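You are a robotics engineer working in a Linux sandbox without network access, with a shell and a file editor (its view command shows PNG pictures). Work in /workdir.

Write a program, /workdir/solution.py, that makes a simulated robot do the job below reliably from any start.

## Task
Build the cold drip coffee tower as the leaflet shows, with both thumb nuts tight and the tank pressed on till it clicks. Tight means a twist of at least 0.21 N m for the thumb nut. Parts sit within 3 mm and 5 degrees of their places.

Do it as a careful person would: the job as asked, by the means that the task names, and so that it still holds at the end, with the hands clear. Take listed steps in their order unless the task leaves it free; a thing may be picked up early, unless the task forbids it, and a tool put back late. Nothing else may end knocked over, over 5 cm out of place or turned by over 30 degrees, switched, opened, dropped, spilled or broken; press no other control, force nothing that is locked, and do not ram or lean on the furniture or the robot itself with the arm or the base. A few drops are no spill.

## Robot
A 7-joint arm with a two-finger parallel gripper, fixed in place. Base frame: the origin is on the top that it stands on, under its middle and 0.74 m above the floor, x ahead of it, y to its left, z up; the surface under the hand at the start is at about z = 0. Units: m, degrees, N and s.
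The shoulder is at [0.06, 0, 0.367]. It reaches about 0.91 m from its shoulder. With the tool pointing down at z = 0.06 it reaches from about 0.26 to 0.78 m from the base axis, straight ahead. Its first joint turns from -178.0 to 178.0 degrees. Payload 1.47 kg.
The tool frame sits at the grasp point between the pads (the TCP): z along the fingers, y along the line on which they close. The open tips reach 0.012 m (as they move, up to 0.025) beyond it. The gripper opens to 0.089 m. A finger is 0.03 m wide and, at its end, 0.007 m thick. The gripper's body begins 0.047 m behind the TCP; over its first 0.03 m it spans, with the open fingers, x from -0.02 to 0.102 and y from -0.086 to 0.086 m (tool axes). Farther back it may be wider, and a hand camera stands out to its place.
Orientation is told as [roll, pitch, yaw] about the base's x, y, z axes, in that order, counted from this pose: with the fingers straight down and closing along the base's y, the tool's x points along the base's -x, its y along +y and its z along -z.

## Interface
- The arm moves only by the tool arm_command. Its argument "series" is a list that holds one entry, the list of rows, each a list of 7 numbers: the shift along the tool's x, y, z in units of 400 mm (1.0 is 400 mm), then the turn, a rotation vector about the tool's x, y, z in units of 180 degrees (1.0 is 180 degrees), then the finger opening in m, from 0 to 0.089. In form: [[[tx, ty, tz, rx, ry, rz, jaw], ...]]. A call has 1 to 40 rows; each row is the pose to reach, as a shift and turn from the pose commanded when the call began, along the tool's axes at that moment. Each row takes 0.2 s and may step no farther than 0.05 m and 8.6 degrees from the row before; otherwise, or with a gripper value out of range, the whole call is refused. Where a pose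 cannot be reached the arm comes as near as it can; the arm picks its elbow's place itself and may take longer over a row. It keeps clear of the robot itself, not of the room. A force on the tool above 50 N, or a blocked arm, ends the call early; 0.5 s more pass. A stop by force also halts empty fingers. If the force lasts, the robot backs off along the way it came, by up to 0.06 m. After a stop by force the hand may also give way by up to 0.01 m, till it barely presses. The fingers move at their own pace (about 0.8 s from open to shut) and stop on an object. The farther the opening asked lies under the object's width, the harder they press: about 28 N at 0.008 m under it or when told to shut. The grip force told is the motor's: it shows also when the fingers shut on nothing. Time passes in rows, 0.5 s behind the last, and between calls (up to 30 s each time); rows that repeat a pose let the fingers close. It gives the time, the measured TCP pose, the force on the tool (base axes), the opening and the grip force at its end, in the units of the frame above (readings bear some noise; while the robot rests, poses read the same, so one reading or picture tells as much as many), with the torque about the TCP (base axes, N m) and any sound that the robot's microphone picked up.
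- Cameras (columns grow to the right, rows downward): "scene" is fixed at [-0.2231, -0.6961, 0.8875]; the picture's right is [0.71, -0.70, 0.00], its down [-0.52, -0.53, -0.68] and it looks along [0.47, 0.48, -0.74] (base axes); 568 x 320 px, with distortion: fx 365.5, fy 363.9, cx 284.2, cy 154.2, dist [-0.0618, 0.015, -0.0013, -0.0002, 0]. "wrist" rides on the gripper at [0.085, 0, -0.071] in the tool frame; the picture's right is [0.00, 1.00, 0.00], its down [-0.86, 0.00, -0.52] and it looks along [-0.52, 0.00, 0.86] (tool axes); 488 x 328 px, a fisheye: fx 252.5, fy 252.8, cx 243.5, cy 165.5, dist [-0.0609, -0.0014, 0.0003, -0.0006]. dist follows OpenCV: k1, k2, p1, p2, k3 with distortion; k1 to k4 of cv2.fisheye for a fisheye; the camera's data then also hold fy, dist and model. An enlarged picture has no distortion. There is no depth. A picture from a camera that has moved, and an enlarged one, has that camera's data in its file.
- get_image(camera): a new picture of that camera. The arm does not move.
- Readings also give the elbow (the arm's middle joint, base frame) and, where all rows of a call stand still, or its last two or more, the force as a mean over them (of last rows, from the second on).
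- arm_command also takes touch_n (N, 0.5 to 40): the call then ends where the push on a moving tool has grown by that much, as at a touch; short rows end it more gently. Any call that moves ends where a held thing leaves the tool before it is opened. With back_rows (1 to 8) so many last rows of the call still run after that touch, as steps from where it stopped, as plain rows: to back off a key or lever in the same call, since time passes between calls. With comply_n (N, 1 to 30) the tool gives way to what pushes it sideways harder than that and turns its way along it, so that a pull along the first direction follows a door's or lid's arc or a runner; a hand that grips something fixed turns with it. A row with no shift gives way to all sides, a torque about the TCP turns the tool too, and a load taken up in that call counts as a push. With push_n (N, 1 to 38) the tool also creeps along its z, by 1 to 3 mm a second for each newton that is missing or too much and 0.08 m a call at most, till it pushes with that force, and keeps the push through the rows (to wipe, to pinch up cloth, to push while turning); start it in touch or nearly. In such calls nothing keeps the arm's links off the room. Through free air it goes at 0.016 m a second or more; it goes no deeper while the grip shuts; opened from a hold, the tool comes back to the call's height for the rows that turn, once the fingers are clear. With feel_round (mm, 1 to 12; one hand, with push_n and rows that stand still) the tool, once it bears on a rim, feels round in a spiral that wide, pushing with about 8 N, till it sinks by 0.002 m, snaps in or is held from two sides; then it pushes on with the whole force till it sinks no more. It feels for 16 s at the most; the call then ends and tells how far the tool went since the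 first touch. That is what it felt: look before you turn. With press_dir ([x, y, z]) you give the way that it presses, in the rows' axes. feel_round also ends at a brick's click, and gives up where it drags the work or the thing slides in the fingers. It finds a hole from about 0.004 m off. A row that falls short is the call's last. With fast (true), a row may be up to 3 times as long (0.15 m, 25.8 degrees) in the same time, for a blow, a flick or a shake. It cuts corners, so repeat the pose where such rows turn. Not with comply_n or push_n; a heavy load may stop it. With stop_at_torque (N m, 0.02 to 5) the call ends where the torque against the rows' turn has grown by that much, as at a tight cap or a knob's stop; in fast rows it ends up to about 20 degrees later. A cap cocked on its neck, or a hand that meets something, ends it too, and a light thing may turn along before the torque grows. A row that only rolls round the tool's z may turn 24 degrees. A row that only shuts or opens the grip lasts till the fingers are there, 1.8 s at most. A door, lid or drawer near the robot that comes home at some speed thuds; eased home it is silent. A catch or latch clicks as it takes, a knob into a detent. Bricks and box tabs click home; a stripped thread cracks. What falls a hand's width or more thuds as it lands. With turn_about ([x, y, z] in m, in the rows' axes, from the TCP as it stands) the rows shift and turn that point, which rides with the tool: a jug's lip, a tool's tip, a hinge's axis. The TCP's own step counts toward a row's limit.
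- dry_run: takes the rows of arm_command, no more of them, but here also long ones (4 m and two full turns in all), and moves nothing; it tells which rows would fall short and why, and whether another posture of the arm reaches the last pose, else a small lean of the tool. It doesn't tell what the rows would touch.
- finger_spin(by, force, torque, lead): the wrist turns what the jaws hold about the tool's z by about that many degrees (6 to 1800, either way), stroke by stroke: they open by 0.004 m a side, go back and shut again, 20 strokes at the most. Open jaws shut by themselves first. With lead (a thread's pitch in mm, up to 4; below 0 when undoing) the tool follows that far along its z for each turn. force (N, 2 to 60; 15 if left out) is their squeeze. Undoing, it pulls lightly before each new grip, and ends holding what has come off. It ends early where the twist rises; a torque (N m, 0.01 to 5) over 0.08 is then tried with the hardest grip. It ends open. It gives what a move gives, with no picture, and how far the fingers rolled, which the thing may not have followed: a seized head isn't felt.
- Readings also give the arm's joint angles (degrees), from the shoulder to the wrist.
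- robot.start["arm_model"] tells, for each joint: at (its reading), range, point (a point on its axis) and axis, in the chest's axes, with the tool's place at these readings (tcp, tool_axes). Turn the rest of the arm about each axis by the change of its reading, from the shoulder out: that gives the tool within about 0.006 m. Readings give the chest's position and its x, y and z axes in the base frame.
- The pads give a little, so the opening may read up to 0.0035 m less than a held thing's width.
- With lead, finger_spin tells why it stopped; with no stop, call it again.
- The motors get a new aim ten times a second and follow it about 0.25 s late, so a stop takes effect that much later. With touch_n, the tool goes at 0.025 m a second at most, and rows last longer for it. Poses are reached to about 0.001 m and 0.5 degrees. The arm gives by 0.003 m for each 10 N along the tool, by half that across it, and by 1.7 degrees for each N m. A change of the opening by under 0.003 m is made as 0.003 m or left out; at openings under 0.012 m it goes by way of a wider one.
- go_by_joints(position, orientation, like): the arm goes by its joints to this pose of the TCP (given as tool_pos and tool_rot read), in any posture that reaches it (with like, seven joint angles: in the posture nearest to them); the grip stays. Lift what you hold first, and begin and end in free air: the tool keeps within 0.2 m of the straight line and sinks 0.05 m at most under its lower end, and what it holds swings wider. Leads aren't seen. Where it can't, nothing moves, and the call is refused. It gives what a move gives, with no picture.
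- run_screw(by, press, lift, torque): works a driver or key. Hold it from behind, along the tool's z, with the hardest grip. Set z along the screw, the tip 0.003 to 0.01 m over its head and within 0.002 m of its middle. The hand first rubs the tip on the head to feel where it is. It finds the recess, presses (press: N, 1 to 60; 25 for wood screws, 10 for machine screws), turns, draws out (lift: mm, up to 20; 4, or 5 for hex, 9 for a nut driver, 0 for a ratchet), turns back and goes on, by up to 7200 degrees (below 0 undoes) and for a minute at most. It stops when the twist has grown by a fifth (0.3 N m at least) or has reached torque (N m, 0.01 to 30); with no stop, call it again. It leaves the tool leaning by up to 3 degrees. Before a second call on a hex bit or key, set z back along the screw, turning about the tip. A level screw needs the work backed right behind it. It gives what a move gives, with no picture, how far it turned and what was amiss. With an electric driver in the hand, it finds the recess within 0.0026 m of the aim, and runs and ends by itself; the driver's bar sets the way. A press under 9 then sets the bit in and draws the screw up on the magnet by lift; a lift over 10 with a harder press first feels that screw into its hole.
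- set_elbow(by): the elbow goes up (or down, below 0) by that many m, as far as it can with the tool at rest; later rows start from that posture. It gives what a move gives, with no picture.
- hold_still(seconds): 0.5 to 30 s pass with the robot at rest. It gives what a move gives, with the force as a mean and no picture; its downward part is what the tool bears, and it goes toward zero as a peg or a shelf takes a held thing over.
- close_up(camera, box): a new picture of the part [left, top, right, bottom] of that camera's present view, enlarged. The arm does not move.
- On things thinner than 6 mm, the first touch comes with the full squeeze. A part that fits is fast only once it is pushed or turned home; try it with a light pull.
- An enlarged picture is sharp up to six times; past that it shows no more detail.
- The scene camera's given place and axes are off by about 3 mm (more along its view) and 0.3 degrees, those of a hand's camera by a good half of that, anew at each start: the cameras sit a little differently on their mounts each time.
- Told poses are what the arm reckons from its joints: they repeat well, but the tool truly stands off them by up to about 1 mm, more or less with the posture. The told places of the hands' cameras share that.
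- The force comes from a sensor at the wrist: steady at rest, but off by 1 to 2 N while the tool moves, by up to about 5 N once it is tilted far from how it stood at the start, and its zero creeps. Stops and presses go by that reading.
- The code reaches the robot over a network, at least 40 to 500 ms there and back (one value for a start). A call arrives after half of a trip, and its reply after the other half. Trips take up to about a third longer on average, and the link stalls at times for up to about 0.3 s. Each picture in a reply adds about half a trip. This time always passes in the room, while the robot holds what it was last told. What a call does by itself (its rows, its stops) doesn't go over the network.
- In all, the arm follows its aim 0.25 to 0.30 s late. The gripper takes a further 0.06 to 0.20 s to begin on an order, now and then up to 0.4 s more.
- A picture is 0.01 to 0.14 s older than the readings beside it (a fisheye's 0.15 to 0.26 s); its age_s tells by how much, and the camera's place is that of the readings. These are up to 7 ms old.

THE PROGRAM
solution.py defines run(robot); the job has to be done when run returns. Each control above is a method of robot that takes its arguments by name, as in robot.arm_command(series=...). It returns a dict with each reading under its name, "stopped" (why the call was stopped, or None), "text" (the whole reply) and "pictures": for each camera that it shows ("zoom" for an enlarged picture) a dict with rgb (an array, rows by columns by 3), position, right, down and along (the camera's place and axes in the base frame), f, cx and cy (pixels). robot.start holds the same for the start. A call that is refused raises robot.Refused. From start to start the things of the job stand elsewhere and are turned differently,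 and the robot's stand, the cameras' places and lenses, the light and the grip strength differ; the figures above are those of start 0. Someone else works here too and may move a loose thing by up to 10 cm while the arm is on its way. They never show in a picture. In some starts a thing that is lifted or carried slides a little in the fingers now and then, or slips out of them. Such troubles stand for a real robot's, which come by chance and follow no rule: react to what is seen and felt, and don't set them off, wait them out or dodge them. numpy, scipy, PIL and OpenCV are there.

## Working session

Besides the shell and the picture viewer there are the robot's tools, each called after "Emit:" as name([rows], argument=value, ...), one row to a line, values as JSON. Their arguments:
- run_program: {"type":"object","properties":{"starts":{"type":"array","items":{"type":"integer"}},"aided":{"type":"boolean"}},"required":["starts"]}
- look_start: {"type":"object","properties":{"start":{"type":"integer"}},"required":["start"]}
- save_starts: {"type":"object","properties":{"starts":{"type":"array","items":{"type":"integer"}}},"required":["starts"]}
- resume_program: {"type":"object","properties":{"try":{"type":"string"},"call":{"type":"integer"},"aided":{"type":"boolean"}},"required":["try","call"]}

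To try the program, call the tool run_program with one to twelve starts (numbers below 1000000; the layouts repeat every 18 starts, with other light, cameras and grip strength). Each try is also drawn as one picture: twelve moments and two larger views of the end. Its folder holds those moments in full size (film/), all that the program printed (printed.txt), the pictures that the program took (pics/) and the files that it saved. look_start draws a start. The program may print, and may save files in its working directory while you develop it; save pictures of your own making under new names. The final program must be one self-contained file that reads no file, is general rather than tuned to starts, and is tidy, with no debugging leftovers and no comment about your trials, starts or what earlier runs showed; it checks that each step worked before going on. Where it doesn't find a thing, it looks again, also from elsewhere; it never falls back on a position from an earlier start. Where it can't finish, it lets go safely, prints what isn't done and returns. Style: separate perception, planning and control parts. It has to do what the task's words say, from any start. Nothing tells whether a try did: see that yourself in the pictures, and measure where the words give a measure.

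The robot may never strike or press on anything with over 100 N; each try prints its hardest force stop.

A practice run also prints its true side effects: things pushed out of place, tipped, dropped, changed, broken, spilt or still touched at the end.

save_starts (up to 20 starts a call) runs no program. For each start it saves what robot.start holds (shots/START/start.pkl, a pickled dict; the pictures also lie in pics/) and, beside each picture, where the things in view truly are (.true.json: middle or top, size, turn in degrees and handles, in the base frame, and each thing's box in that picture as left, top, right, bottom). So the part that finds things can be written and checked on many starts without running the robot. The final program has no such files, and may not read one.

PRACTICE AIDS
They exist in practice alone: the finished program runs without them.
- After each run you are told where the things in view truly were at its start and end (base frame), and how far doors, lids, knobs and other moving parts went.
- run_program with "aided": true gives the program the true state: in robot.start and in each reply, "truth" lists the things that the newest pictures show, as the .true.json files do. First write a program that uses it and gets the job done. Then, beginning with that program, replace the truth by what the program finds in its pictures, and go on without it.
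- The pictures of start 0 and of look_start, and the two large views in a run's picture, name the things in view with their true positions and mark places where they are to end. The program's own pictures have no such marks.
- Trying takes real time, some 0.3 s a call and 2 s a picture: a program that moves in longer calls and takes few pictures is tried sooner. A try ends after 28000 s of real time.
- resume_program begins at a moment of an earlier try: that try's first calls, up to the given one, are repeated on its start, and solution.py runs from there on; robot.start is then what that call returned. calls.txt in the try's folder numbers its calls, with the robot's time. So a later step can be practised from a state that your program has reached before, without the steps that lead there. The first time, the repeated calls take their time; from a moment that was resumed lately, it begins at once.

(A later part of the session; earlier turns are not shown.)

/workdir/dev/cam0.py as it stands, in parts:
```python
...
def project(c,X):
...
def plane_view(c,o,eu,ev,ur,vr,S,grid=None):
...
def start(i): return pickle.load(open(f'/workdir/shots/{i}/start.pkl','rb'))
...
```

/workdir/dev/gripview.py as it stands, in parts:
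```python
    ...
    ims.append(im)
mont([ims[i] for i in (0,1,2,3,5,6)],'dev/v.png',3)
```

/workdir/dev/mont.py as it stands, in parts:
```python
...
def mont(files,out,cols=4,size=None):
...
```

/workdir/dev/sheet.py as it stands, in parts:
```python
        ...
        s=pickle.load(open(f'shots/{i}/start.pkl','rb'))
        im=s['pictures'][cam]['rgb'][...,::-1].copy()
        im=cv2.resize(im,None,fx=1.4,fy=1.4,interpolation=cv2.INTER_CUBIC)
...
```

Emit:
run_program(starts=[18,19,20], aided=true)

```text
start 18: the program ran to its end; ended at 53 s after 52 calls; force stops 0; side effects: none; picture: runs/007_start18/film.png
truly, at the start (base frame, m): drip tower base middle [0.288, -0.136, 0.122], turned 6.0 degrees; long sleeve middle [0.433, 0.217, 0.063], turned -90.0 degrees; short sleeve middle [0.226, 0.234, 0.038], turned 131.0 degrees; rod collar middle [0.31, 0.28, 0.004], turned 12.0 degrees; long sleeve middle [0.433, 0.147, 0.063], turned -90.0 degrees; short sleeve middle [0.326, 0.072, 0.038], turned -84.0 degrees; rod collar middle [0.39, 0.209, 0.014], turned 26.0 degrees; wide hole shelf middle [0.174, 0.05, 0.025], turned -96.0 degrees; small hole shelf middle [0.261, 0.041, 0.025], turned -96.0 degrees; small carafe middle [0.261, -0.36, 0.037], turned 158.0 degrees; grounds cup middle [0.306, -0.65, 0.033], turned -175.0 degrees; stem filter middle [0.263, -0.515, 0.038], turned 104.0 degrees; drip valve middle [0.155, -0.29, 0.02], turned -180.0 degrees; tank lid middle [0.106, -0.38, 0.015], turned 102.0 degrees; thumb nut middle [0.523, 0.137, 0.008], turned -123.0 degrees; thumb nut middle [0.344, -0.026, 0.009], turned -122.0 degrees
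truly, at the end (base frame, m): drip tower base middle [0.288, -0.136, 0.122], turned 6.0 degrees; long sleeve middle [0.433, 0.217, 0.063], turned -90.0 degrees; short sleeve middle [0.226, 0.234, 0.038], turned 131.0 degrees; rod collar middle [0.31, 0.28, 0.004], turned 12.0 degrees; long sleeve middle [0.433, 0.147, 0.063], turned -90.0 degrees; short sleeve middle [0.326, 0.072, 0.038], turned -84.0 degrees; rod collar middle [0.39, 0.209, 0.014], turned 26.0 degrees; wide hole shelf middle [0.174, 0.05, 0.025], turned -96.0 degrees; small hole shelf middle [0.261, 0.041, 0.025], turned -96.0 degrees; small carafe middle [0.261, -0.36, 0.037], turned 158.0 degrees; grounds cup middle [0.306, -0.65, 0.033], turned -175.0 degrees; stem filter middle [0.263, -0.515, 0.038], turned 104.0 degrees; drip valve middle [0.155, -0.29, 0.02], turned -180.0 degrees; tank lid middle [0.106, -0.38, 0.015], turned 102.0 degrees; thumb nut middle [0.523, 0.137, 0.008], turned -123.0 degrees; thumb nut middle [0.344, -0.026, 0.009], turned -122.0 degrees
goj [-0.045 -0.232  0.5  ] [-105.  -34.    8.  121.  -18.  104.  113.] 0.0 [-103.4, -33.9, 6.9, 120.3, -18.6, 104.6, 114.1] [-0.0451, -0.2319, 0.4993] [0.3, 24.9, -35.0] 3.7 None
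-125 [-0.0449 -0.2318  0.4997] None None
-100 [ 0.0629 -0.2544  0.4997] None None
-75 [ 0.1701 -0.2293  0.4997] None None
-50 [ 0.2567 -0.1613  0.4997] None None
-25 [ 0.3065 -0.063   0.4997] None None
0 [0.31   0.047  0.4997] None None
25 [0.2667 0.1483 0.4997] None None
50 [0.1847 0.2217 0.4997] None None
75 [0.0793 0.2537 0.4997] None None
100 [-0.0297  0.238   0.4997] None None
88 [0.0277 0.4214 0.4197] None None
63 [0.2088 0.3956 0.4197] None None
38 [0.362  0.2956 0.4197] None None
13 [0.4587 0.1403 0.4197] None None
-12 [ 0.4806 -0.0413  0.4197] None None
-37 [ 0.4237 -0.2152  0.4197] None None
-62 [ 0.2987 -0.3488  0.4197] None None
-87 [ 0.1289 -0.417   0.4197] None None
-112 [-0.0537 -0.407   0.4197] None None
goj [ 0.3  -0.15  0.42] [-32. -39.  -0. 135.   0.  83.  -2.] 0.0 [-31.1, -38.6, -0.6, 135.1, -0.3, 83.4, -1.5] [0.3008, -0.1497, 0.4203] [-0.1, 0.1, 149.9] 43.2 None
0 [ 0. -0.  0.] [0.9 0.1 0.3] [-0.1, 0.1, 149.9] [0.1, -0.3, 0.7] [0.05, 0.01, 0.0]
0 [ 0. -0.  0.] [0.9 0.2 0.3] [-0.1, 0.1, 149.9] [0.3, -0.4, 0.3] [0.05, 0.03, 0.0]
0.04 [ 29.7  21.5 -16. ] [-0.3 -0.9  0.8] [-0.2, 0.1, 149.8] [0.2, -0.4, 0.4] [0.04, 0.04, 0.0]
0.04 [-35.9 -17.7   1.2] [ 0.1 -0.1  0.7] [-0.2, 0.1, 150.0] [0.1, -0.5, 0.4] [0.07, 0.0, -0.01]
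0.002 [-1.8 -0.2 -0.9] [-0.4 -0.8  0.6] [-0.1, 0.0, 150.0] [0.1, -0.1, 0.3] [0.02, 0.01, 0.0]
0.002 [-1.5 -1.1 -0.7] [ 0.1 -0.2 -0.3] [0.0, -0.1, 150.0] [0.2, -0.1, 0.3] [0.02, 0.03, 0.0]
0.0005 [ 0.2  0.5 -0.1] [-0.  -0.5  0.1] [0.0, 0.0, 150.0] [0.1, -0.3, 0.2] [0.04, 0.01, -0.01]
0.0005 [ 0.4 -0.2  0.1] [-0.4 -0.3 -0.1] [0.0, 0.0, 150.0] [0.2, 0.0, 0.3] [0.01, 0.03, 0.0]
0.0005 [ 0.4  0.  -0.3] [-0.8 -0.4  0.2] [0.0, 0.0, 150.0] [0.2, 0.1, 0.3] [-0.01, 0.03, 0.0]
0.0002 [-0.2 -0.1  0. ] [-0.6 -0.4  0.2] [0.0, 0.0, 150.0] [-0.1, -0.1, 0.2] [0.02, -0.02, 0.0]
0.0002 [-0.2 -0.  -0. ] [-0.5 -0.2  0.2] [0.0, 0.0, 150.0] [0.1, 0.2, 0.3] [-0.02, 0.02, 0.0]

start 19: the program ran to its end; ended at 59 s after 52 calls; force stops 0; side effects: pressed on wall with the arm or base; picture: runs/007_start19/film.png
truly, at the start (base frame, m): drip tower base middle [0.268, -0.253, 0.122], turned -88.0 degrees; long sleeve middle [0.418, 0.098, 0.063], turned -90.0 degrees; short sleeve middle [0.497, 0.067, 0.038], turned -150.0 degrees; rod collar middle [0.384, 0.19, 0.004], turned 113.0 degrees; long sleeve middle [0.417, 0.028, 0.063], turned -90.0 degrees; short sleeve middle [0.403, -0.016, 0.048], turned -65.0 degrees; rod collar middle [0.546, -0.075, 0.004], turned -88.0 degrees; wide hole shelf middle [0.183, 0.011, 0.025], turned -97.0 degrees; small hole shelf middle [0.27, 0.0, 0.025], turned -97.0 degrees; small carafe middle [0.033, -0.344, 0.037], turned 152.0 degrees; grounds cup middle [0.405, -0.412, 0.033], turned 94.0 degrees; stem filter middle [0.216, -0.513, 0.038], turned 172.0 degrees; drip valve middle [0.217, -0.619, 0.02], turned 151.0 degrees; tank lid middle [0.278, -0.716, 0.015], turned -158.0 degrees; thumb nut middle [0.418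, -0.319, 0.008], turned -134.0 degrees; thumb nut middle [0.37, 0.102, 0.018], turned 132.0 degrees
truly, at the end (base frame, m): drip tower base middle [0.268, -0.253, 0.122], turned -88.0 degrees; long sleeve middle [0.418, 0.098, 0.063], turned -90.0 degrees; short sleeve middle [0.497, 0.067, 0.038], turned -150.0 degrees; rod collar middle [0.384, 0.19, 0.004], turned 113.0 degrees; long sleeve middle [0.417, 0.028, 0.063], turned -90.0 degrees; short sleeve middle [0.403, -0.016, 0.048], turned -65.0 degrees; rod collar middle [0.546, -0.075, 0.004], turned -88.0 degrees; wide hole shelf middle [0.183, 0.011, 0.025], turned -97.0 degrees; small hole shelf middle [0.27, 0.0, 0.025], turned -97.0 degrees; small carafe middle [0.033, -0.344, 0.037], turned 152.0 degrees; grounds cup middle [0.405, -0.412, 0.033], turned 94.0 degrees; stem filter middle [0.216, -0.513, 0.038], turned 172.0 degrees; drip valve middle [0.217, -0.619, 0.02], turned 151.0 degrees; tank lid middle [0.278, -0.716, 0.015], turned -158.0 degrees; thumb nut middle [0.418, -0.319, 0.008], turned -134.0 degrees; thumb nut middle [0.37, 0.102, 0.018], turned 132.0 degrees
goj [-0.045 -0.232  0.5  ] [-105.  -34.    8.  121.  -18.  104.  113.] 0.0 [-103.2, -34.3, 6.8, 120.5, -18.6, 104.5, 114.0] [-0.0453, -0.2312, 0.4997] [0.1, 24.7, -34.9] 3.2 None
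-125 [-0.0449 -0.2318  0.4997] None None
-100 [ 0.0629 -0.2544  0.4997] None None
-75 [ 0.1701 -0.2293  0.4997] None None
-50 [ 0.2567 -0.1613  0.4997] None None
-25 [ 0.3065 -0.063   0.4997] None None
0 [0.31   0.047  0.4997] None None
25 [0.2667 0.1483 0.4997] None None
50 [0.1847 0.2217 0.4997] None None
75 [0.0793 0.2537 0.4997] None None
100 [-0.0297  0.238   0.4997] None None
88 [0.0277 0.4214 0.4197] None None
63 [0.2088 0.3956 0.4197] None None
38 [0.362  0.2956 0.4197] None None
13 [0.4587 0.1403 0.4197] None None
-12 [ 0.4806 -0.0413  0.4197] None None
-37 [ 0.4237 -0.2152  0.4197] None None
-62 [ 0.2987 -0.3488  0.4197] None None
-87 [ 0.1289 -0.417   0.4197] None None
-112 [-0.0537 -0.407   0.4197] None None
goj [ 0.3  -0.15  0.42] [-32. -39.   0. 135.  -0.  83.  -2.] 0.0 [-75.3, -64.1, 38.3, 122.2, 16.4, 103.6, 62.8] [0.3017, -0.0507, 0.4955] [1.1, 20.7, 70.2] 45.5 the arm was blocked (upper arm on something outside); the commanded pose is now the measured one
0 [ 0. -0.  0.] [ 1.7 99.3 75.5] [1.1, 20.7, 70.2] [0.5, 0.2, 1.1] [0.03, 0.05, -0.02]
0 [ 0. -0.  0.] [ 1.7 99.3 75.5] [1.1, 20.7, 70.2] [0.6, 0.2, 1.0] [0.02, 0.06, -0.04]
0.04 [ 29.7  21.5 -16. ] [-28.   77.8  91.5] [1.1, 20.7, 70.2] [0.7, 0.1, 1.1] [0.04, 0.07, -0.02]
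0.04 [-35.9 -17.7   1.2] [ 7.9 95.4 90.3] [1.1, 20.7, 70.2] [0.7, 0.2, 1.1] [0.03, 0.06, -0.03]
0.002 [-1.8 -0.2 -0.9] [ 9.7 95.6 91.3] [1.1, 20.7, 70.2] [0.6, 0.2, 1.1] [0.02, 0.06, -0.03]
0.002 [-1.5 -1.1 -0.7] [11.2 96.7 91.9] [1.1, 20.7, 70.2] [0.7, 0.2, 1.0] [0.01, 0.06, -0.02]
0.0005 [ 0.2  0.5 -0.1] [11.  96.3 92. ] [1.1, 20.7, 70.2] [0.6, 0.2, 1.1] [0.02, 0.05, -0.02]
0.0005 [ 0.4 -0.2  0.1] [10.6 96.5 91.9] [1.1, 20.7, 70.2] [0.6, 0.3, 1.1] [0.02, 0.06, -0.03]
0.0005 [ 0.4  0.  -0.3] [10.2 96.4 92.2] [1.1, 20.7, 70.2] [0.6, 0.1, 1.1] [0.03, 0.06, -0.03]
0.0002 [-0.2 -0.1  0. ] [10.4 96.5 92.2] [1.1, 20.7, 70.2] [0.6, 0.3, 1.1] [0.01, 0.06, -0.02]
0.0002 [-0.2 -0.  -0. ] [10.5 96.6 92.2] [1.1, 20.7, 70.2] [0.4, 0.2, 1.1] [0.03, 0.03, -0.02]

start 20: the program ran to its end; ended at 58 s after 52 calls; force stops 0; side effects: none; picture: runs/007_start20/film.png
truly, at the start (base frame, m): drip tower base middle [0.276, -0.115, 0.122], turned -128.0 degrees; long sleeve middle [0.672, 0.059, 0.063], turned -135.0 degrees; short sleeve middle [0.601, 0.059, 0.048], turned 78.0 degrees; rod collar middle [0.559, 0.125, 0.004], turned -97.0 degrees; long sleeve middle [0.622, 0.01, 0.063], turned -135.0 degrees; short sleeve middle [0.589, -0.123, 0.01], turned -136.0 degrees; rod collar middle [0.496, 0.268, 0.004], turned -65.0 degrees; wide hole shelf middle [0.332, 0.139, 0.025], turned -115.0 degrees; small hole shelf middle [0.412, 0.102, 0.025], turned -115.0 degrees; small carafe middle [0.15, -0.502, 0.037], turned 49.0 degrees; grounds cup middle [0.395, -0.182, 0.033], turned 84.0 degrees; stem filter middle [-0.104, -0.351, 0.038], turned 149.0 degrees; drip valve middle [0.059, -0.269, 0.02], turned 91.0 degrees; tank lid middle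 [0.083, -0.36, 0.015], turned 75.0 degrees; thumb nut middle [0.718, -0.085, 0.008], turned -27.0 degrees; thumb nut middle [0.654, 0.167, 0.008], turned 171.0 degrees
truly, at the end (base frame, m): drip tower base middle [0.276, -0.115, 0.122], turned -128.0 degrees; long sleeve middle [0.672, 0.059, 0.063], turned -135.0 degrees; short sleeve middle [0.601, 0.059, 0.048], turned 78.0 degrees; rod collar middle [0.559, 0.125, 0.004], turned -97.0 degrees; long sleeve middle [0.622, 0.01, 0.063], turned -135.0 degrees; short sleeve middle [0.589, -0.123, 0.01], turned -136.0 degrees; rod collar middle [0.496, 0.268, 0.004], turned -65.0 degrees; wide hole shelf middle [0.332, 0.139, 0.025], turned -115.0 degrees; small hole shelf middle [0.412, 0.102, 0.025], turned -115.0 degrees; small carafe middle [0.15, -0.502, 0.037], turned 49.0 degrees; grounds cup middle [0.395, -0.182, 0.033], turned 84.0 degrees; stem filter middle [-0.104, -0.351, 0.038], turned 149.0 degrees; drip valve middle [0.059, -0.269, 0.02], turned 91.0 degrees; tank lid middle [0.083, -0.36, 0.015], turned 75.0 degrees; thumb nut middle [0.718, -0.085, 0.008], turned -27.0 degrees; thumb nut middle [0.654, 0.167, 0.008], turned 171.0 degrees
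goj [-0.045 -0.232  0.5  ] [-105.  -34.    8.  121.  -18.  104.  113.] 0.0 [-102.8, -34.3, 6.7, 120.5, -18.9, 104.6, 114.3] [-0.0451, -0.2312, 0.5003] [-0.1, 24.9, -35.0] 7.5 None
-125 [-0.0449 -0.2318  0.4997] None None
-100 [ 0.0629 -0.2544  0.4997] None None
-75 [ 0.1701 -0.2293  0.4997] None None
-50 [ 0.2567 -0.1613  0.4997] None None
-25 [ 0.3065 -0.063   0.4997] None None
0 [0.31   0.047  0.4997] None None
25 [0.2667 0.1483 0.4997] None None
50 [0.1847 0.2217 0.4997] None None
75 [0.0793 0.2537 0.4997] None None
100 [-0.0297  0.238   0.4997] None None
88 [0.0277 0.4214 0.4197] None None
63 [0.2088 0.3956 0.4197] None None
38 [0.362  0.2956 0.4197] None None
13 [0.4587 0.1403 0.4197] None None
-12 [ 0.4806 -0.0413  0.4197] None None
-37 [ 0.4237 -0.2152  0.4197] None None
-62 [ 0.2987 -0.3488  0.4197] None None
-87 [ 0.1289 -0.417   0.4197] None None
-112 [-0.0537 -0.407   0.4197] None None
goj [ 0.3  -0.15  0.42] [-32. -39.   0. 135.   0.  83.  -2.] 0.0 [-31.1, -38.8, -0.6, 135.3, -0.4, 83.4, -1.6] [0.3001, -0.1497, 0.4198] [0.0, 0.1, 150.0] 47.1 None
0 [ 0. -0.  0.] [ 0.2  0.2 -0.1] [0.0, 0.1, 150.0] [-0.1, 0.2, 0.4] [-0.04, -0.01, -0.02]
0 [ 0. -0.  0.] [ 0.1  0.2 -0.1] [0.0, 0.1, 150.0] [0.0, 0.1, 0.4] [-0.03, 0.0, -0.01]
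0.04 [ 29.7  21.5 -16. ] [-0.3 -0.3 -0.1] [0.0, 0.1, 150.0] [0.4, 0.1, -0.2] [-0.05, 0.06, 0.0]
0.04 [-35.9 -17.7   1.2] [ 0.  -0.2  0.6] [-0.1, 0.2, 150.0] [0.2, -0.2, 0.2] [0.02, 0.03, 0.0]
0.002 [-1.8 -0.2 -0.9] [ 0.5 -0.6  1. ] [0.0, 0.1, 150.0] [0.3, 0.3, 0.3] [-0.06, 0.05, -0.01]
0.002 [-1.5 -1.1 -0.7] [0.1 0.  0.4] [0.0, 0.1, 150.0] [-0.3, 0.2, 0.0] [-0.05, -0.05, -0.01]
0.0005 [ 0.2  0.5 -0.1] [-0.  -0.3  0.6] [0.0, 0.1, 150.0] [-0.2, 0.3, -0.1] [-0.06, -0.04, -0.01]
0.0005 [ 0.4 -0.2  0.1] [-0.4 -0.1  0.5] [0.0, 0.1, 150.0] [-0.3, 0.3, 0.2] [-0.06, -0.04, -0.01]
0.0005 [ 0.4  0.  -0.3] [ 0.2 -0.1  0.9] [0.0, 0.1, 150.0] [0.0, 0.5, 0.2] [-0.1, 0.0, -0.01]
0.0002 [-0.2 -0.1  0. ] [ 0.3 -0.1  0.9] [0.0, 0.1, 150.0] [0.0, 0.5, 0.4] [-0.1, -0.01, -0.01]
0.0002 [-0.2 -0.  -0. ] [ 0.4 -0.   0.9] [0.0, 0.1, 150.0] [-0.2, 0.3, 0.3] [-0.07, -0.03, -0.01]
```

```bash
cd /workdir
python3 - <<'E'
import sys; sys.path.insert(0,'dev')
from cam0 import *; from mont import mont
out,tr=pickle.load(open('runs/007_start19/survey.pkl','rb'))
mont([c['rgb'][...,::-1].copy() for c in out[:19]],'dev/v.png',5,0.75)
ims=[]
for i in range(18):
    im=plane_view(start(i)['pictures']['scene'],[0,0,0.0],[0,-1,0],[-1,0,0],(-1.0,1.0),(-1.1,0.6),150,0.2)
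    cv2.putText(im,str(i),(50,20),0,0.7,(255,0,0),2); ims.append(im)
mont(ims,'dev/v2.png',6)
E
```

```text
(no output)
```

View /workdir/dev/v.png

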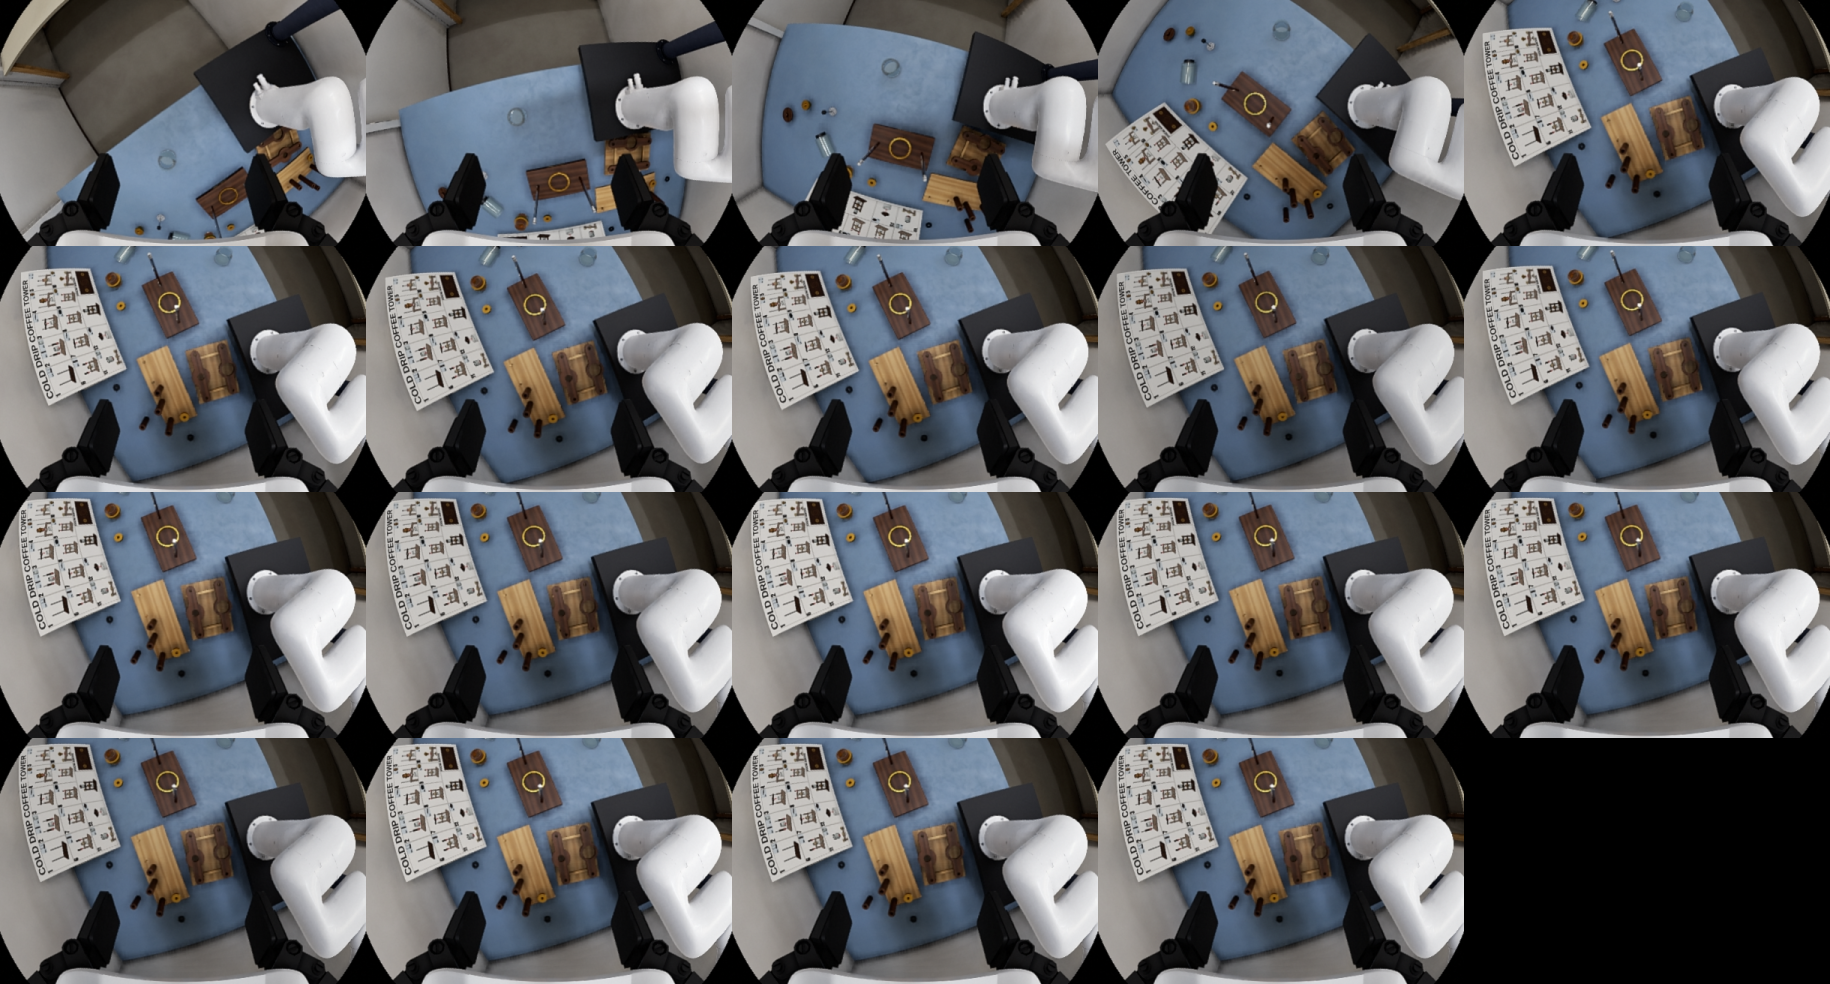

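View /workdir/dev/v2.png

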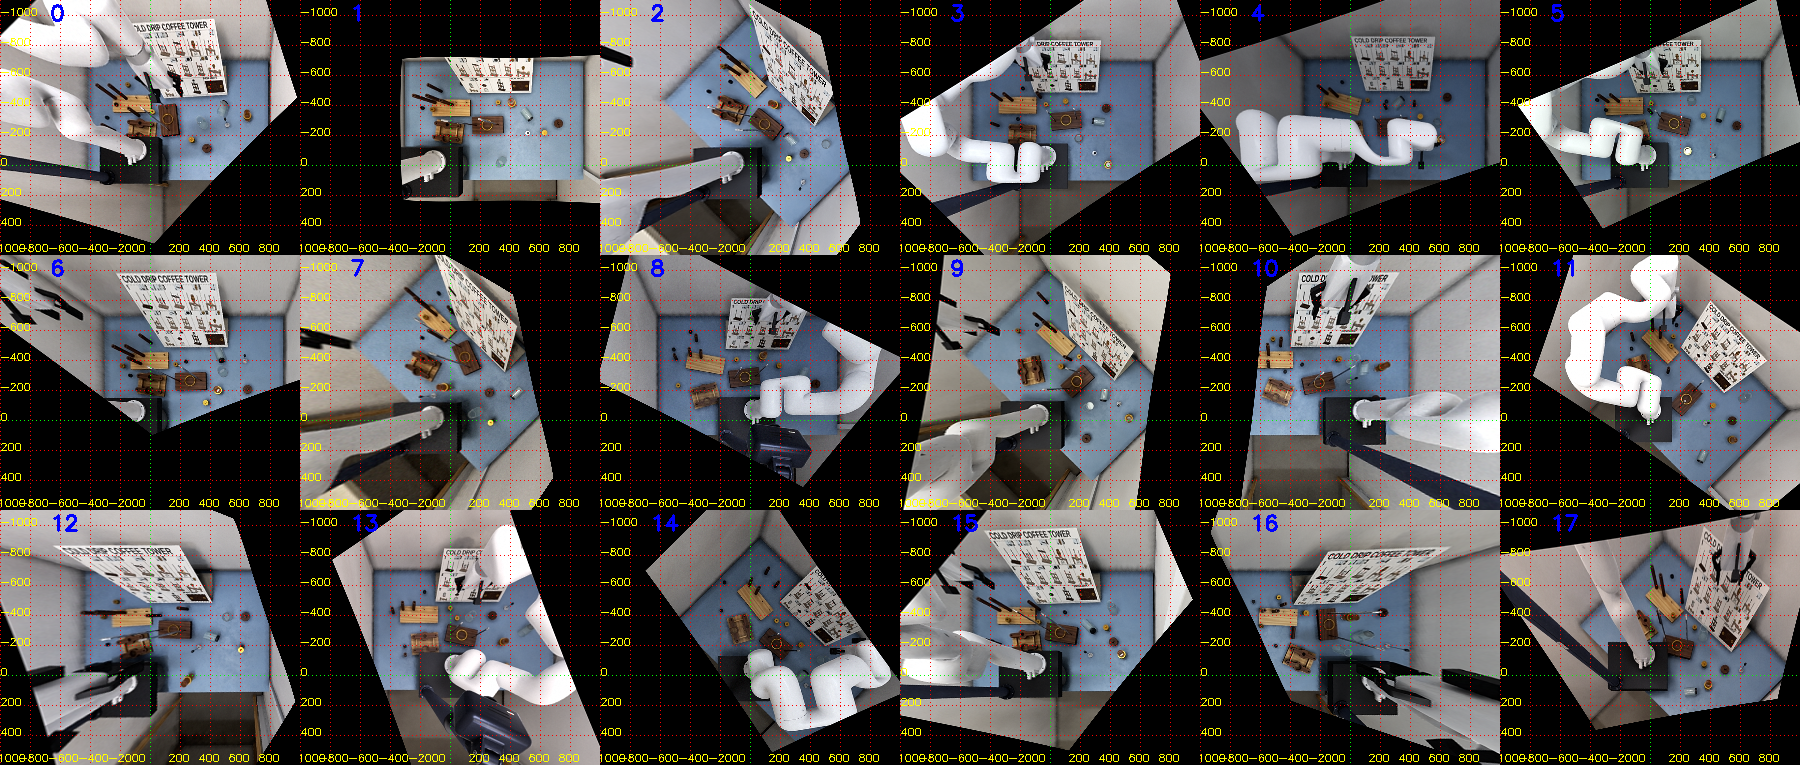

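```bash
cd /workdir
python3 - <<'E'
import sys; sys.path.insert(0,'dev')
from cam0 import *; from mont import mont
from scipy.optimize import minimize
out,tr=pickle.load(open('runs/007_start18/survey.pkl','rb'))
# sweep the leaflet plane for photo-consistency (layout 0: it faces -x)
best=[]
views=[out[i] for i in (3,4,5,15,14,13)]
for x0 in np.arange(0.46,0.52,0.004):
  for lean in np.arange(20,50,1.5):
    ev=np.array([np.sin(np.radians(lean)),0,np.cos(np.radians(lean))])
    ims=[cv2.GaussianBlur(cv2.cvtColor(plane_view(c,[x0,0,0],[0,-1,0],ev,(0.15,0.4),(0.03,0.2),500),cv2.COLOR_BGR2GRAY).astype('f4'),(0,0),1.0) for c in (out[3],out[4],out[15],out[16])]
    ims=[(i-i.mean())/i.std() for i in ims]
    best.append((np.mean(ims,0).var(),x0,lean))
s,x0,lean=max(best); print(s,x0,lean)
ev=np.array([np.sin(np.radians(lean)),0,np.cos(np.radians(lean))])
a=plane_view(out[4],[x0,0,0],[0,-1,0],ev,(0,0.6),(-0.05,0.4),1100,0.05)
b=plane_view(out[-1],[0,-0.505,0],[1,0,0],[0,0,1],(0.4,0.8),(-0.05,0.35),1200,0.05)
c=plane_view(out[4],[0,0,0],[0,-1,0],[1,0,0],(-0.05,0.6),(0.3,0.75),1000,0.05)
mont([a,b,c],'dev/v.png',3)
E
```

```text
0.67941165 0.46 26.0
```

View /workdir/dev/v.png

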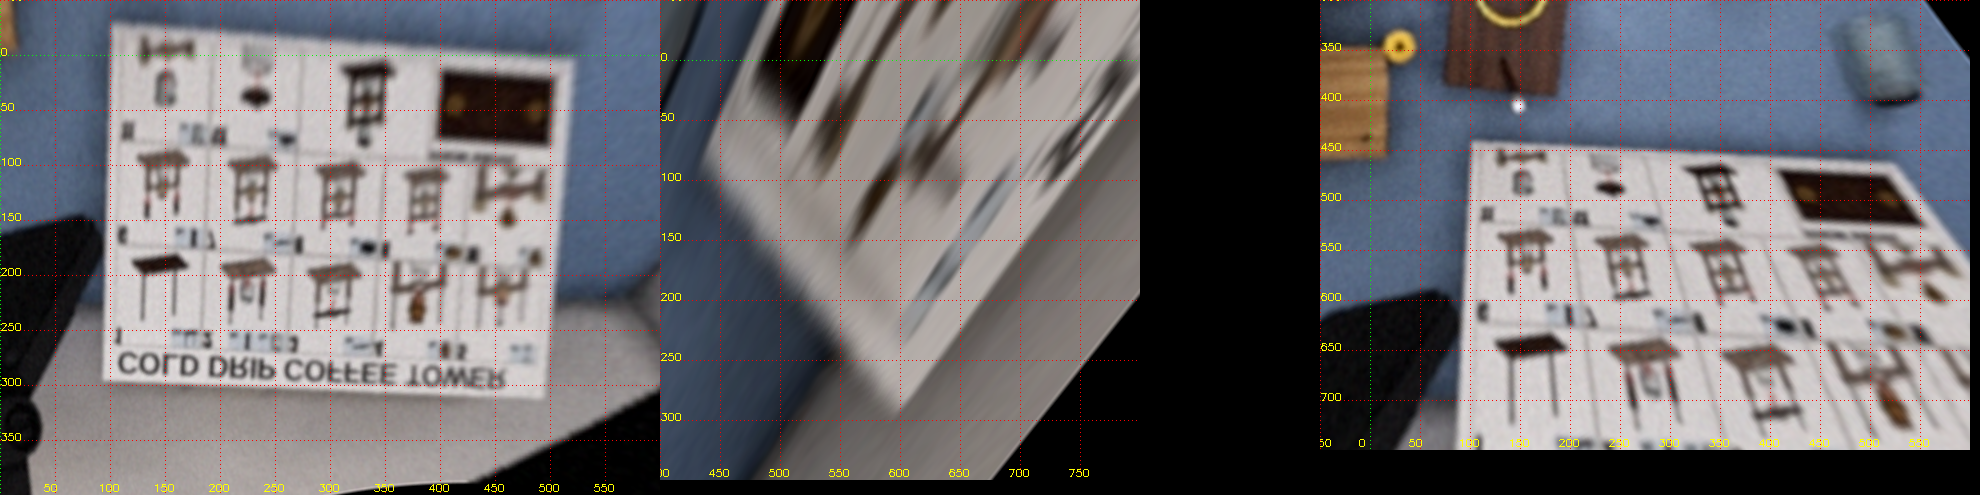

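```bash
cd /workdir; mkdir -p src; cat > src/00_head.py <<'E'
"""Builds the cold drip coffee tower with a 7-joint arm and a wrist camera.

The file has five parts: geometry, the parts' models, perception, planning and control.
The job itself, in the leaflet's order, stands at the end. Units are m, N and degrees.
"""
from dataclasses import dataclass, field
from functools import lru_cache
import itertools

import cv2
import numpy as np
from scipy import ndimage
from scipy.optimize import least_squares
from scipy.spatial.transform import Rotation


class Trouble(Exception):
    """A step did not work out; the message says how."""


# ======================================================================================
# Geometry: poses are 4 x 4 matrices
# ======================================================================================

X, Y, Z = np.eye(3)
TOOL_DOWN = np.diag([-1.0, 1.0, -1.0])


def unit(v):
    return v / np.maximum(np.linalg.norm(v, axis=-1, keepdims=True), 1e-12)


def turn(axis, degrees):
    return Rotation.from_rotvec(np.asarray(axis, float) * degrees, degrees=True).as_matrix()


def pose(position=(0, 0, 0), axes=np.eye(3)):
    T = np.eye(4)
    T[:3, :3], T[:3, 3] = axes, position
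    return T


def inverse(T):
    return pose(-T[:3, :3].T @ T[:3, 3], T[:3, :3].T)


def apply(T, points):
    return np.asarray(points) @ T[:3, :3].T + T[:3, 3]


def shifted(T, by):
    return pose(T[:3, 3] + by, T[:3, :3])


def heading(degrees):
    return np.array([np.cos(np.radians(degrees)), np.sin(np.radians(degrees)), 0.0])


def bearing(v):
    return np.degrees(np.arctan2(v[1], v[0]))


def wrap(degrees, period=360.0):
    return (degrees + period / 2) % period - period / 2


def angle_between(a, b):
    return np.degrees(np.arccos(np.clip(unit(a) @ unit(b), -1, 1)))


def turn_between(a, b):
    """The smallest rotation that takes direction a to direction b."""
    axis = np.cross(a, b)
    return turn(unit(axis) if np.linalg.norm(axis) > 1e-9 else X, angle_between(a, b))


def tool_axes(yaw, pitch=0.0, roll=0.0):
    """The tool's axes; a positive pitch raises the camera's side of the hand."""
    return turn(Z, yaw) @ turn(Y, pitch) @ turn(X, roll) @ TOOL_DOWN


def between(A, B, share):
    spin = Rotation.from_matrix(A[:3, :3].T @ B[:3, :3]).as_rotvec()
    return pose(A[:3, 3] + share * (B[:3, 3] - A[:3, 3]),
                A[:3, :3] @ Rotation.from_rotvec(share * spin).as_matrix())


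def gap(A, B):
    """Distance and angle between two poses."""
    spin = Rotation.from_matrix(A[:3, :3].T @ B[:3, :3]).magnitude()
    return np.linalg.norm(A[:3, 3] - B[:3, 3]), np.degrees(spin)


@dataclass
class Solid:
    """A box (three half sizes) or a cylinder along z (radius and half length)."""
    at: np.ndarray
    half: tuple

    def distance(self, points):
        p = (points - self.at[:3, 3]) @ self.at[:3, :3]
        if len(self.half) == 2:
            p = np.stack([np.hypot(p[..., 0], p[..., 1]), p[..., 2]], -1)
        d = np.abs(p) - self.half
        return np.linalg.norm(np.maximum(d, 0), axis=-1) + np.minimum(d.max(-1), 0)

    def skin(self, step):
        """Points on the surface, about step apart."""
        def spread(half):
            return np.linspace(-half, half, int(np.ceil(2 * half / step)) + 1)
        if len(self.half) == 2:
            radius, half = self.half
            around = np.linspace(0, 2 * np.pi, max(8, int(2 * np.pi * radius / step)), endpoint=False)
            rings = [(radius, z) for z in spread(half)] + [(radius / 2, -half), (radius / 2, half)]
            points = np.array([(r * np.cos(a), r * np.sin(a), z) for r, z in rings for a in around])
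        else:
            points = np.array(list(itertools.product(*map(spread, self.half))))
            points = points[(np.abs(points) >= np.array(self.half) - 1e-9).any(1)]
        return apply(self.at, points)

    def moved(self, T):
        return Solid(T @ self.at, self.half)


def box(x, y, z):
    low, high = np.sort(np.array([x, y, z], float), axis=1).T
    return Solid(pose((low + high) / 2), tuple((high - low) / 2))


def cylinder(radius, z, x=0.0, y=0.0):
    return Solid(pose((x, y, (z[0] + z[1]) / 2)), (radius, abs(z[1] - z[0]) / 2))


def bar(start, end, half_width, half_thickness):
    """A box from start to end; its width lies as near to the x axis as it can."""
    start, end = np.array(start, float), np.array(end, float)
    along = unit(end - start)
    across = unit(X - along * along[0])
    return Solid(pose((start + end) / 2, np.column_stack([across, np.cross(along, across), along])),
                 (half_width, half_thickness, np.linalg.norm(end - start) / 2))

E
cat > src/10_robot.py <<'E'

# ======================================================================================
# Models: the robot
# ======================================================================================

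OPEN = 0.089
SHOULDER = np.array([0.06, 0.0, 0.367])
CAMERA = pose((0.085, 0.0, -0.071), np.column_stack([Y, (-0.8566, 0, -0.5159), (-0.5159, 0, 0.8566)]))
CAMERA_TILT = 31.06
STAND = [box((-0.135, 0.135), (-0.135, 0.215), (0.068, 0.1)), cylinder(0.125, (0.0, 0.07)),
         cylinder(0.064, (0.1, 0.3), 0.06), cylinder(0.045, (0.1, 1.0), -0.095, 0.175)]


def finger_reach(opening):
    """How far the finger tips stand beyond the TCP; they advance as the hand shuts."""
    return np.sqrt(0.0547 ** 2 - (0.035 - (OPEN - opening) / 2) ** 2) - 0.030


def finger_solids(opening):
    tip, face = finger_reach(opening), opening / 2
    knuckle = np.interp(opening, (0, 0.021, 0.056, OPEN), (0.054, 0.062, 0.075, 0.087))
    rise = np.interp(opening, (0, 0.021, 0.056, OPEN), (-0.040, -0.045, -0.055, -0.069))
    solids = []
    for side in (-1, 1):
        joint = (0, side * (face + 0.011), tip - 0.046)
        elbow = (0, side * (knuckle - 0.006), rise)
        solids += [box((-0.0155, 0.0155), (side * face, side * (face + 0.007)), (tip - 0.040, tip)),
                   box((-0.009, 0.009), (side * face, side * (face + 0.0135)), (tip - 0.040, tip - 0.009)),
                   bar(joint, (0, side * 0.02, -0.064), 0.013, 0.006),
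                   bar(joint, elbow, 0.007, 0.008), bar(elbow, (0, side * 0.04, -0.085), 0.007, 0.007)]
    return solids


def palm_solids():
    return [box((-0.023, 0.031), (-0.051, 0.051), (-0.075, -0.047)),
            box((-0.031, 0.035), (-0.051, 0.051), (-0.112, -0.075)),
            box((-0.037, 0.037), (-0.048, 0.048), (-0.152, -0.112)),
            box((-0.057, -0.03), (-0.016, 0.016), (-0.121, -0.082)),
            Solid(pose((0.095, 0, -0.084), turn(Y, -CAMERA_TILT)), (0.0125, 0.013, 0.0125)),
            Solid(pose((0.06, 0, -0.106), turn(Y, -CAMERA_TILT)), (0.031, 0.005, 0.005)),
            box((-0.011, 0.011), (-0.053, -0.03), (-0.176, -0.154)), cylinder(0.041, (-0.24, -0.15))]


@lru_cache(maxsize=None)
def hand_points(opening):
    """Points on the hand's surface, in the tool's frame."""
    return np.vstack([s.skin(0.004) for s in finger_solids(opening)] + [s.skin(0.008) for s in palm_solids()])


class Kinematics:
    """The arm's joints and links, from the model that the robot tells."""

    # Balls round the links: the joint that carries them, their place in the straight arm, their radius.
    BALLS = [(1, (0.06, 0.07, 0.367), 0.068), (1, (0.06, 0.06, 0.44), 0.06), (1, (0.06, 0.01, 0.52), 0.058),
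             (2, (0.08, 0.0, 0.6), 0.058), (2, (0.112, 0.0, 0.66), 0.06), (3, (0.112, -0.075, 0.66), 0.06),
             (3, (0.075, -0.07, 0.71), 0.052), (3, (0.04, -0.03, 0.77), 0.052), (3, (0.035, 0.0, 0.82), 0.05),
             (4, (0.035, 0.0, 0.87), 0.05), (4, (0.035, 0.03, 0.91), 0.046), (4, (0.035, 0.06, 0.955), 0.042),
             (4, (0.035, 0.06, 1.0), 0.046), (5, (0.035, 0.01, 1.003), 0.05), (5, (0.035, -0.035, 1.003), 0.046),
             (5, (0.0, 0.0, 1.02), 0.048), (5, (-0.041, 0.0, 1.0), 0.046)]

    def __init__(self, start):
        model = start["arm_model"]
        chest = pose(start["chest position"], np.array(start["chest axes"]).T)
        self.range = np.array(model["range"], float) + (3, -3)
        self.axes = unit(np.array(model["axis"]) @ chest[:3, :3].T)
        self.points = apply(chest, model["point"])
        self.tool = chest @ pose(model["tcp"], Rotation.from_matrix(np.array(model["tool_axes"]).T).as_matrix())
        _, self.axes, self.points, self.tool = self._chain(-np.array(model["at"]))

    def _chain(self, joints):
        spins = Rotation.from_rotvec(self.axes * np.radians(joints)[:, None]).as_matrix()
        links = np.tile(np.eye(4), (7, 1, 1))
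        links[:, :3, :3] = spins
        links[:, :3, 3] = self.points - np.einsum("nij,nj->ni", spins, self.points)
        for k in range(1, 7):
            links[k] = links[k - 1] @ links[k]
        axes = np.einsum("nij,nj->ni", links[:, :3, :3], self.axes)
        points = np.einsum("nij,nj->ni", links[:, :3, :3], self.points) + links[:, :3, 3]
        return links, axes, points, links[6] @ self.tool

    def forward(self, joints):
        return self._chain(np.asarray(joints, float))[3]

    def balls(self, joints):
        links = self._chain(np.asarray(joints, float))[0]
        return (np.array([apply(links[k], place) for k, place, _ in self.BALLS]),
                np.array([radius for *_, radius in self.BALLS]))

    def solve(self, target, guess):
        """Joint angles near guess that reach target; the third joint stays as guessed. None if out of reach."""
        joints, free = np.array(guess, float), [0, 1, 3, 4, 5, 6]
        for _ in range(40):
            _, axes, points, tool = self._chain(joints)
            spin = Rotation.from_matrix(target[:3, :3] @ tool[:3, :3].T).as_rotvec()
            error = np.r_[target[:3, 3] - tool[:3, 3], 0.3 * spin]
            if np.linalg.norm(error) < 1e-4:
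                joints[6] = wrap(joints[6])
                within = (joints >= self.range[:, 0]).all() and (joints <= self.range[:, 1]).all()
                return joints if within and joints[3] > 30 else None
            J = np.vstack([np.cross(axes, tool[:3, 3] - points).T, 0.3 * axes.T])[:, free]
            step = np.degrees(J.T @ np.linalg.solve(J @ J.T + 2e-5 * np.eye(6), error))
            joints[free] += step * min(1, 25 / np.abs(step).max())
        return None

    def posture(self, target, swing=0.0):
        """The elbow-up joint angles for a pose; swing turns the upper arm about itself."""
        wrist = target[:3, 3] - 0.25 * target[:3, 2] - SHOULDER
        azimuth, span = bearing(wrist), np.linalg.norm(wrist)
        bend = np.interp(span, (0.2, 0.45, 0.6, 0.72), (175, 135, 100, 50))
        lean = np.interp(span, (0.2, 0.45, 0.72), (-35, 0, 55))
        spin = wrap(180 + azimuth - bearing(target[:3, 1]) + 90)
        return self.solve(target, (azimuth - swing, lean, swing, bend, 0, 180 - bend - lean, spin))

E
python3 - <<'E'
import sys; sys.path.insert(0,'dev')
from cam0 import *; from mont import mont
exec(open('src/00_head.py').read()); exec(open('src/10_robot.py').read())
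from scipy.optimize import minimize
out,tr=pickle.load(open('runs/007_start18/survey.pkl','rb'))
def f(v,show=False):
    x0,yaw,lean=v; eu=turn(Z,yaw)@-Y; ev=turn(Z,yaw)@np.array([np.sin(np.radians(lean)),0,np.cos(np.radians(lean))])
    if show: return plane_view(out[4],[x0/100,-0.1,0],eu,ev,(-0.03,0.47),(-0.03,0.35),1100,0.05)
    ims=[cv2.GaussianBlur(cv2.cvtColor(plane_view(c,[x0/100,-0.1,0],eu,ev,(0.02,0.4),(0.02,0.28),500),cv2.COLOR_BGR2GRAY).astype('f4'),(0,0),1.0) for c in (out[3],out[4],out[15],out[16])]
    return -np.mean([(i-i.mean())/i.std() for i in ims],0).var()
r=minimize(f,[44,3,28],method='Nelder-Mead'); print(r.x,r.fun)
ims=[f(r.x,True)]
for i in (0,4,11,14,3):
    s=start(i); k=Kinematics(s); c=s['pictures']['scene']; im=cv2.resize(c['rgb'][...,::-1],None,fx=1.1,fy=1.1)
    P,R=k.balls(s['joint angles'])
    for p,rr in zip(P,R):
        u=project(c,p)*1.1; cv2.circle(im,tuple(int(x) for x in u),int(1.1*c['f']*rr/((p-c['position'])@c['along'])),(0,0,255),1)
    for u in project(c,apply(k.forward(s['joint angles']),hand_points(OPEN)[::7]))*1.1: cv2.circle(im,tuple(int(x) for x in u),0,(0,255,0),1)
    ims.append(im)
mont(ims,'dev/v.png',3)
E
```

```text
[43.38604004  3.81107408 30.41975046] -0.6161302924156189
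```

View /workdir/dev/v.png

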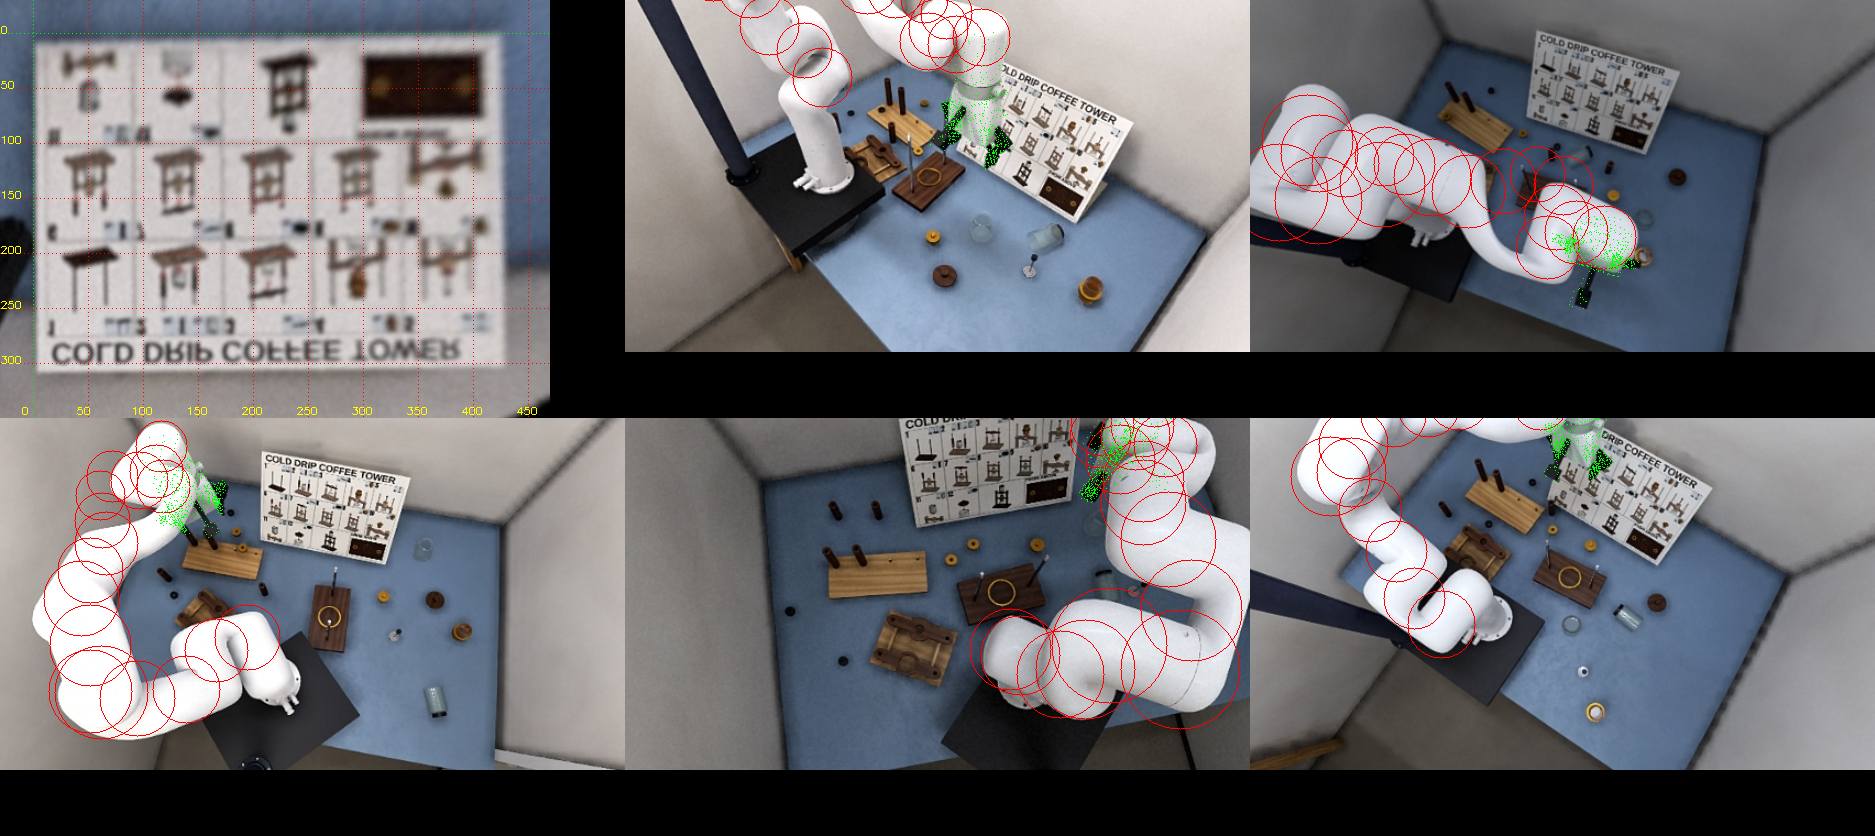

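```bash
cd /workdir; python3 - <<'E'
import re
s=open('src/10_robot.py').read()
a=s.index('    BALLS = ['); b=s.index('    def __init__(self, start)')
s=s[:a]+'''    BALLS = [(1, (0.06, 0.105, 0.367), 0.07), (1, (0.06, 0.1, 0.45), 0.065), (1, (0.06, 0.04, 0.51), 0.06),
             (1, (0.06, 0.0, 0.56), 0.056), (2, (0.085, 0.0, 0.62), 0.056), (2, (0.112, -0.015, 0.66), 0.06),
             (3, (0.112, -0.095, 0.66), 0.062), (3, (0.075, -0.09, 0.71), 0.055), (3, (0.04, -0.055, 0.755), 0.054),
             (3, (0.035, 0.0, 0.78), 0.056), (3, (0.035, 0.0, 0.825), 0.052), (4, (0.035, -0.005, 0.87), 0.052),
             (4, (0.035, -0.04, 0.91), 0.046), (4, (0.035, -0.07, 0.955), 0.042), (4, (0.035, -0.07, 1.0), 0.046),
             (5, (0.035, -0.015, 1.003), 0.048), (5, (0.035, 0.025, 1.003), 0.048), (5, (0.0, 0.0, 1.025), 0.048),
             (5, (-0.041, 0.0, 1.005), 0.046)]

'''+s[b:]
open('src/10_robot.py','w').write(s)
import sys; sys.path.insert(0,'dev')
from cam0 import *; from mont import mont
exec(open('src/00_head.py').read()); exec(s)
ims=[]
for i in (0,4,11,14,13,8):
    s=start(i); k=Kinematics(s); c=s['pictures']['scene']; im=cv2.resize(c['rgb'][...,::-1],None,fx=1.0,fy=1.0)
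    P,R=k.balls(s['joint angles'])
    for p,rr in zip(P,R):
        u=project(c,p); cv2.circle(im,tuple(int(x) for x in u),int(c['f']*rr/((p-c['position'])@c['along'])),(0,0,255),1)
    ims.append(im)
mont(ims,'dev/v.png',3)
E
```

```text
(no output)
```

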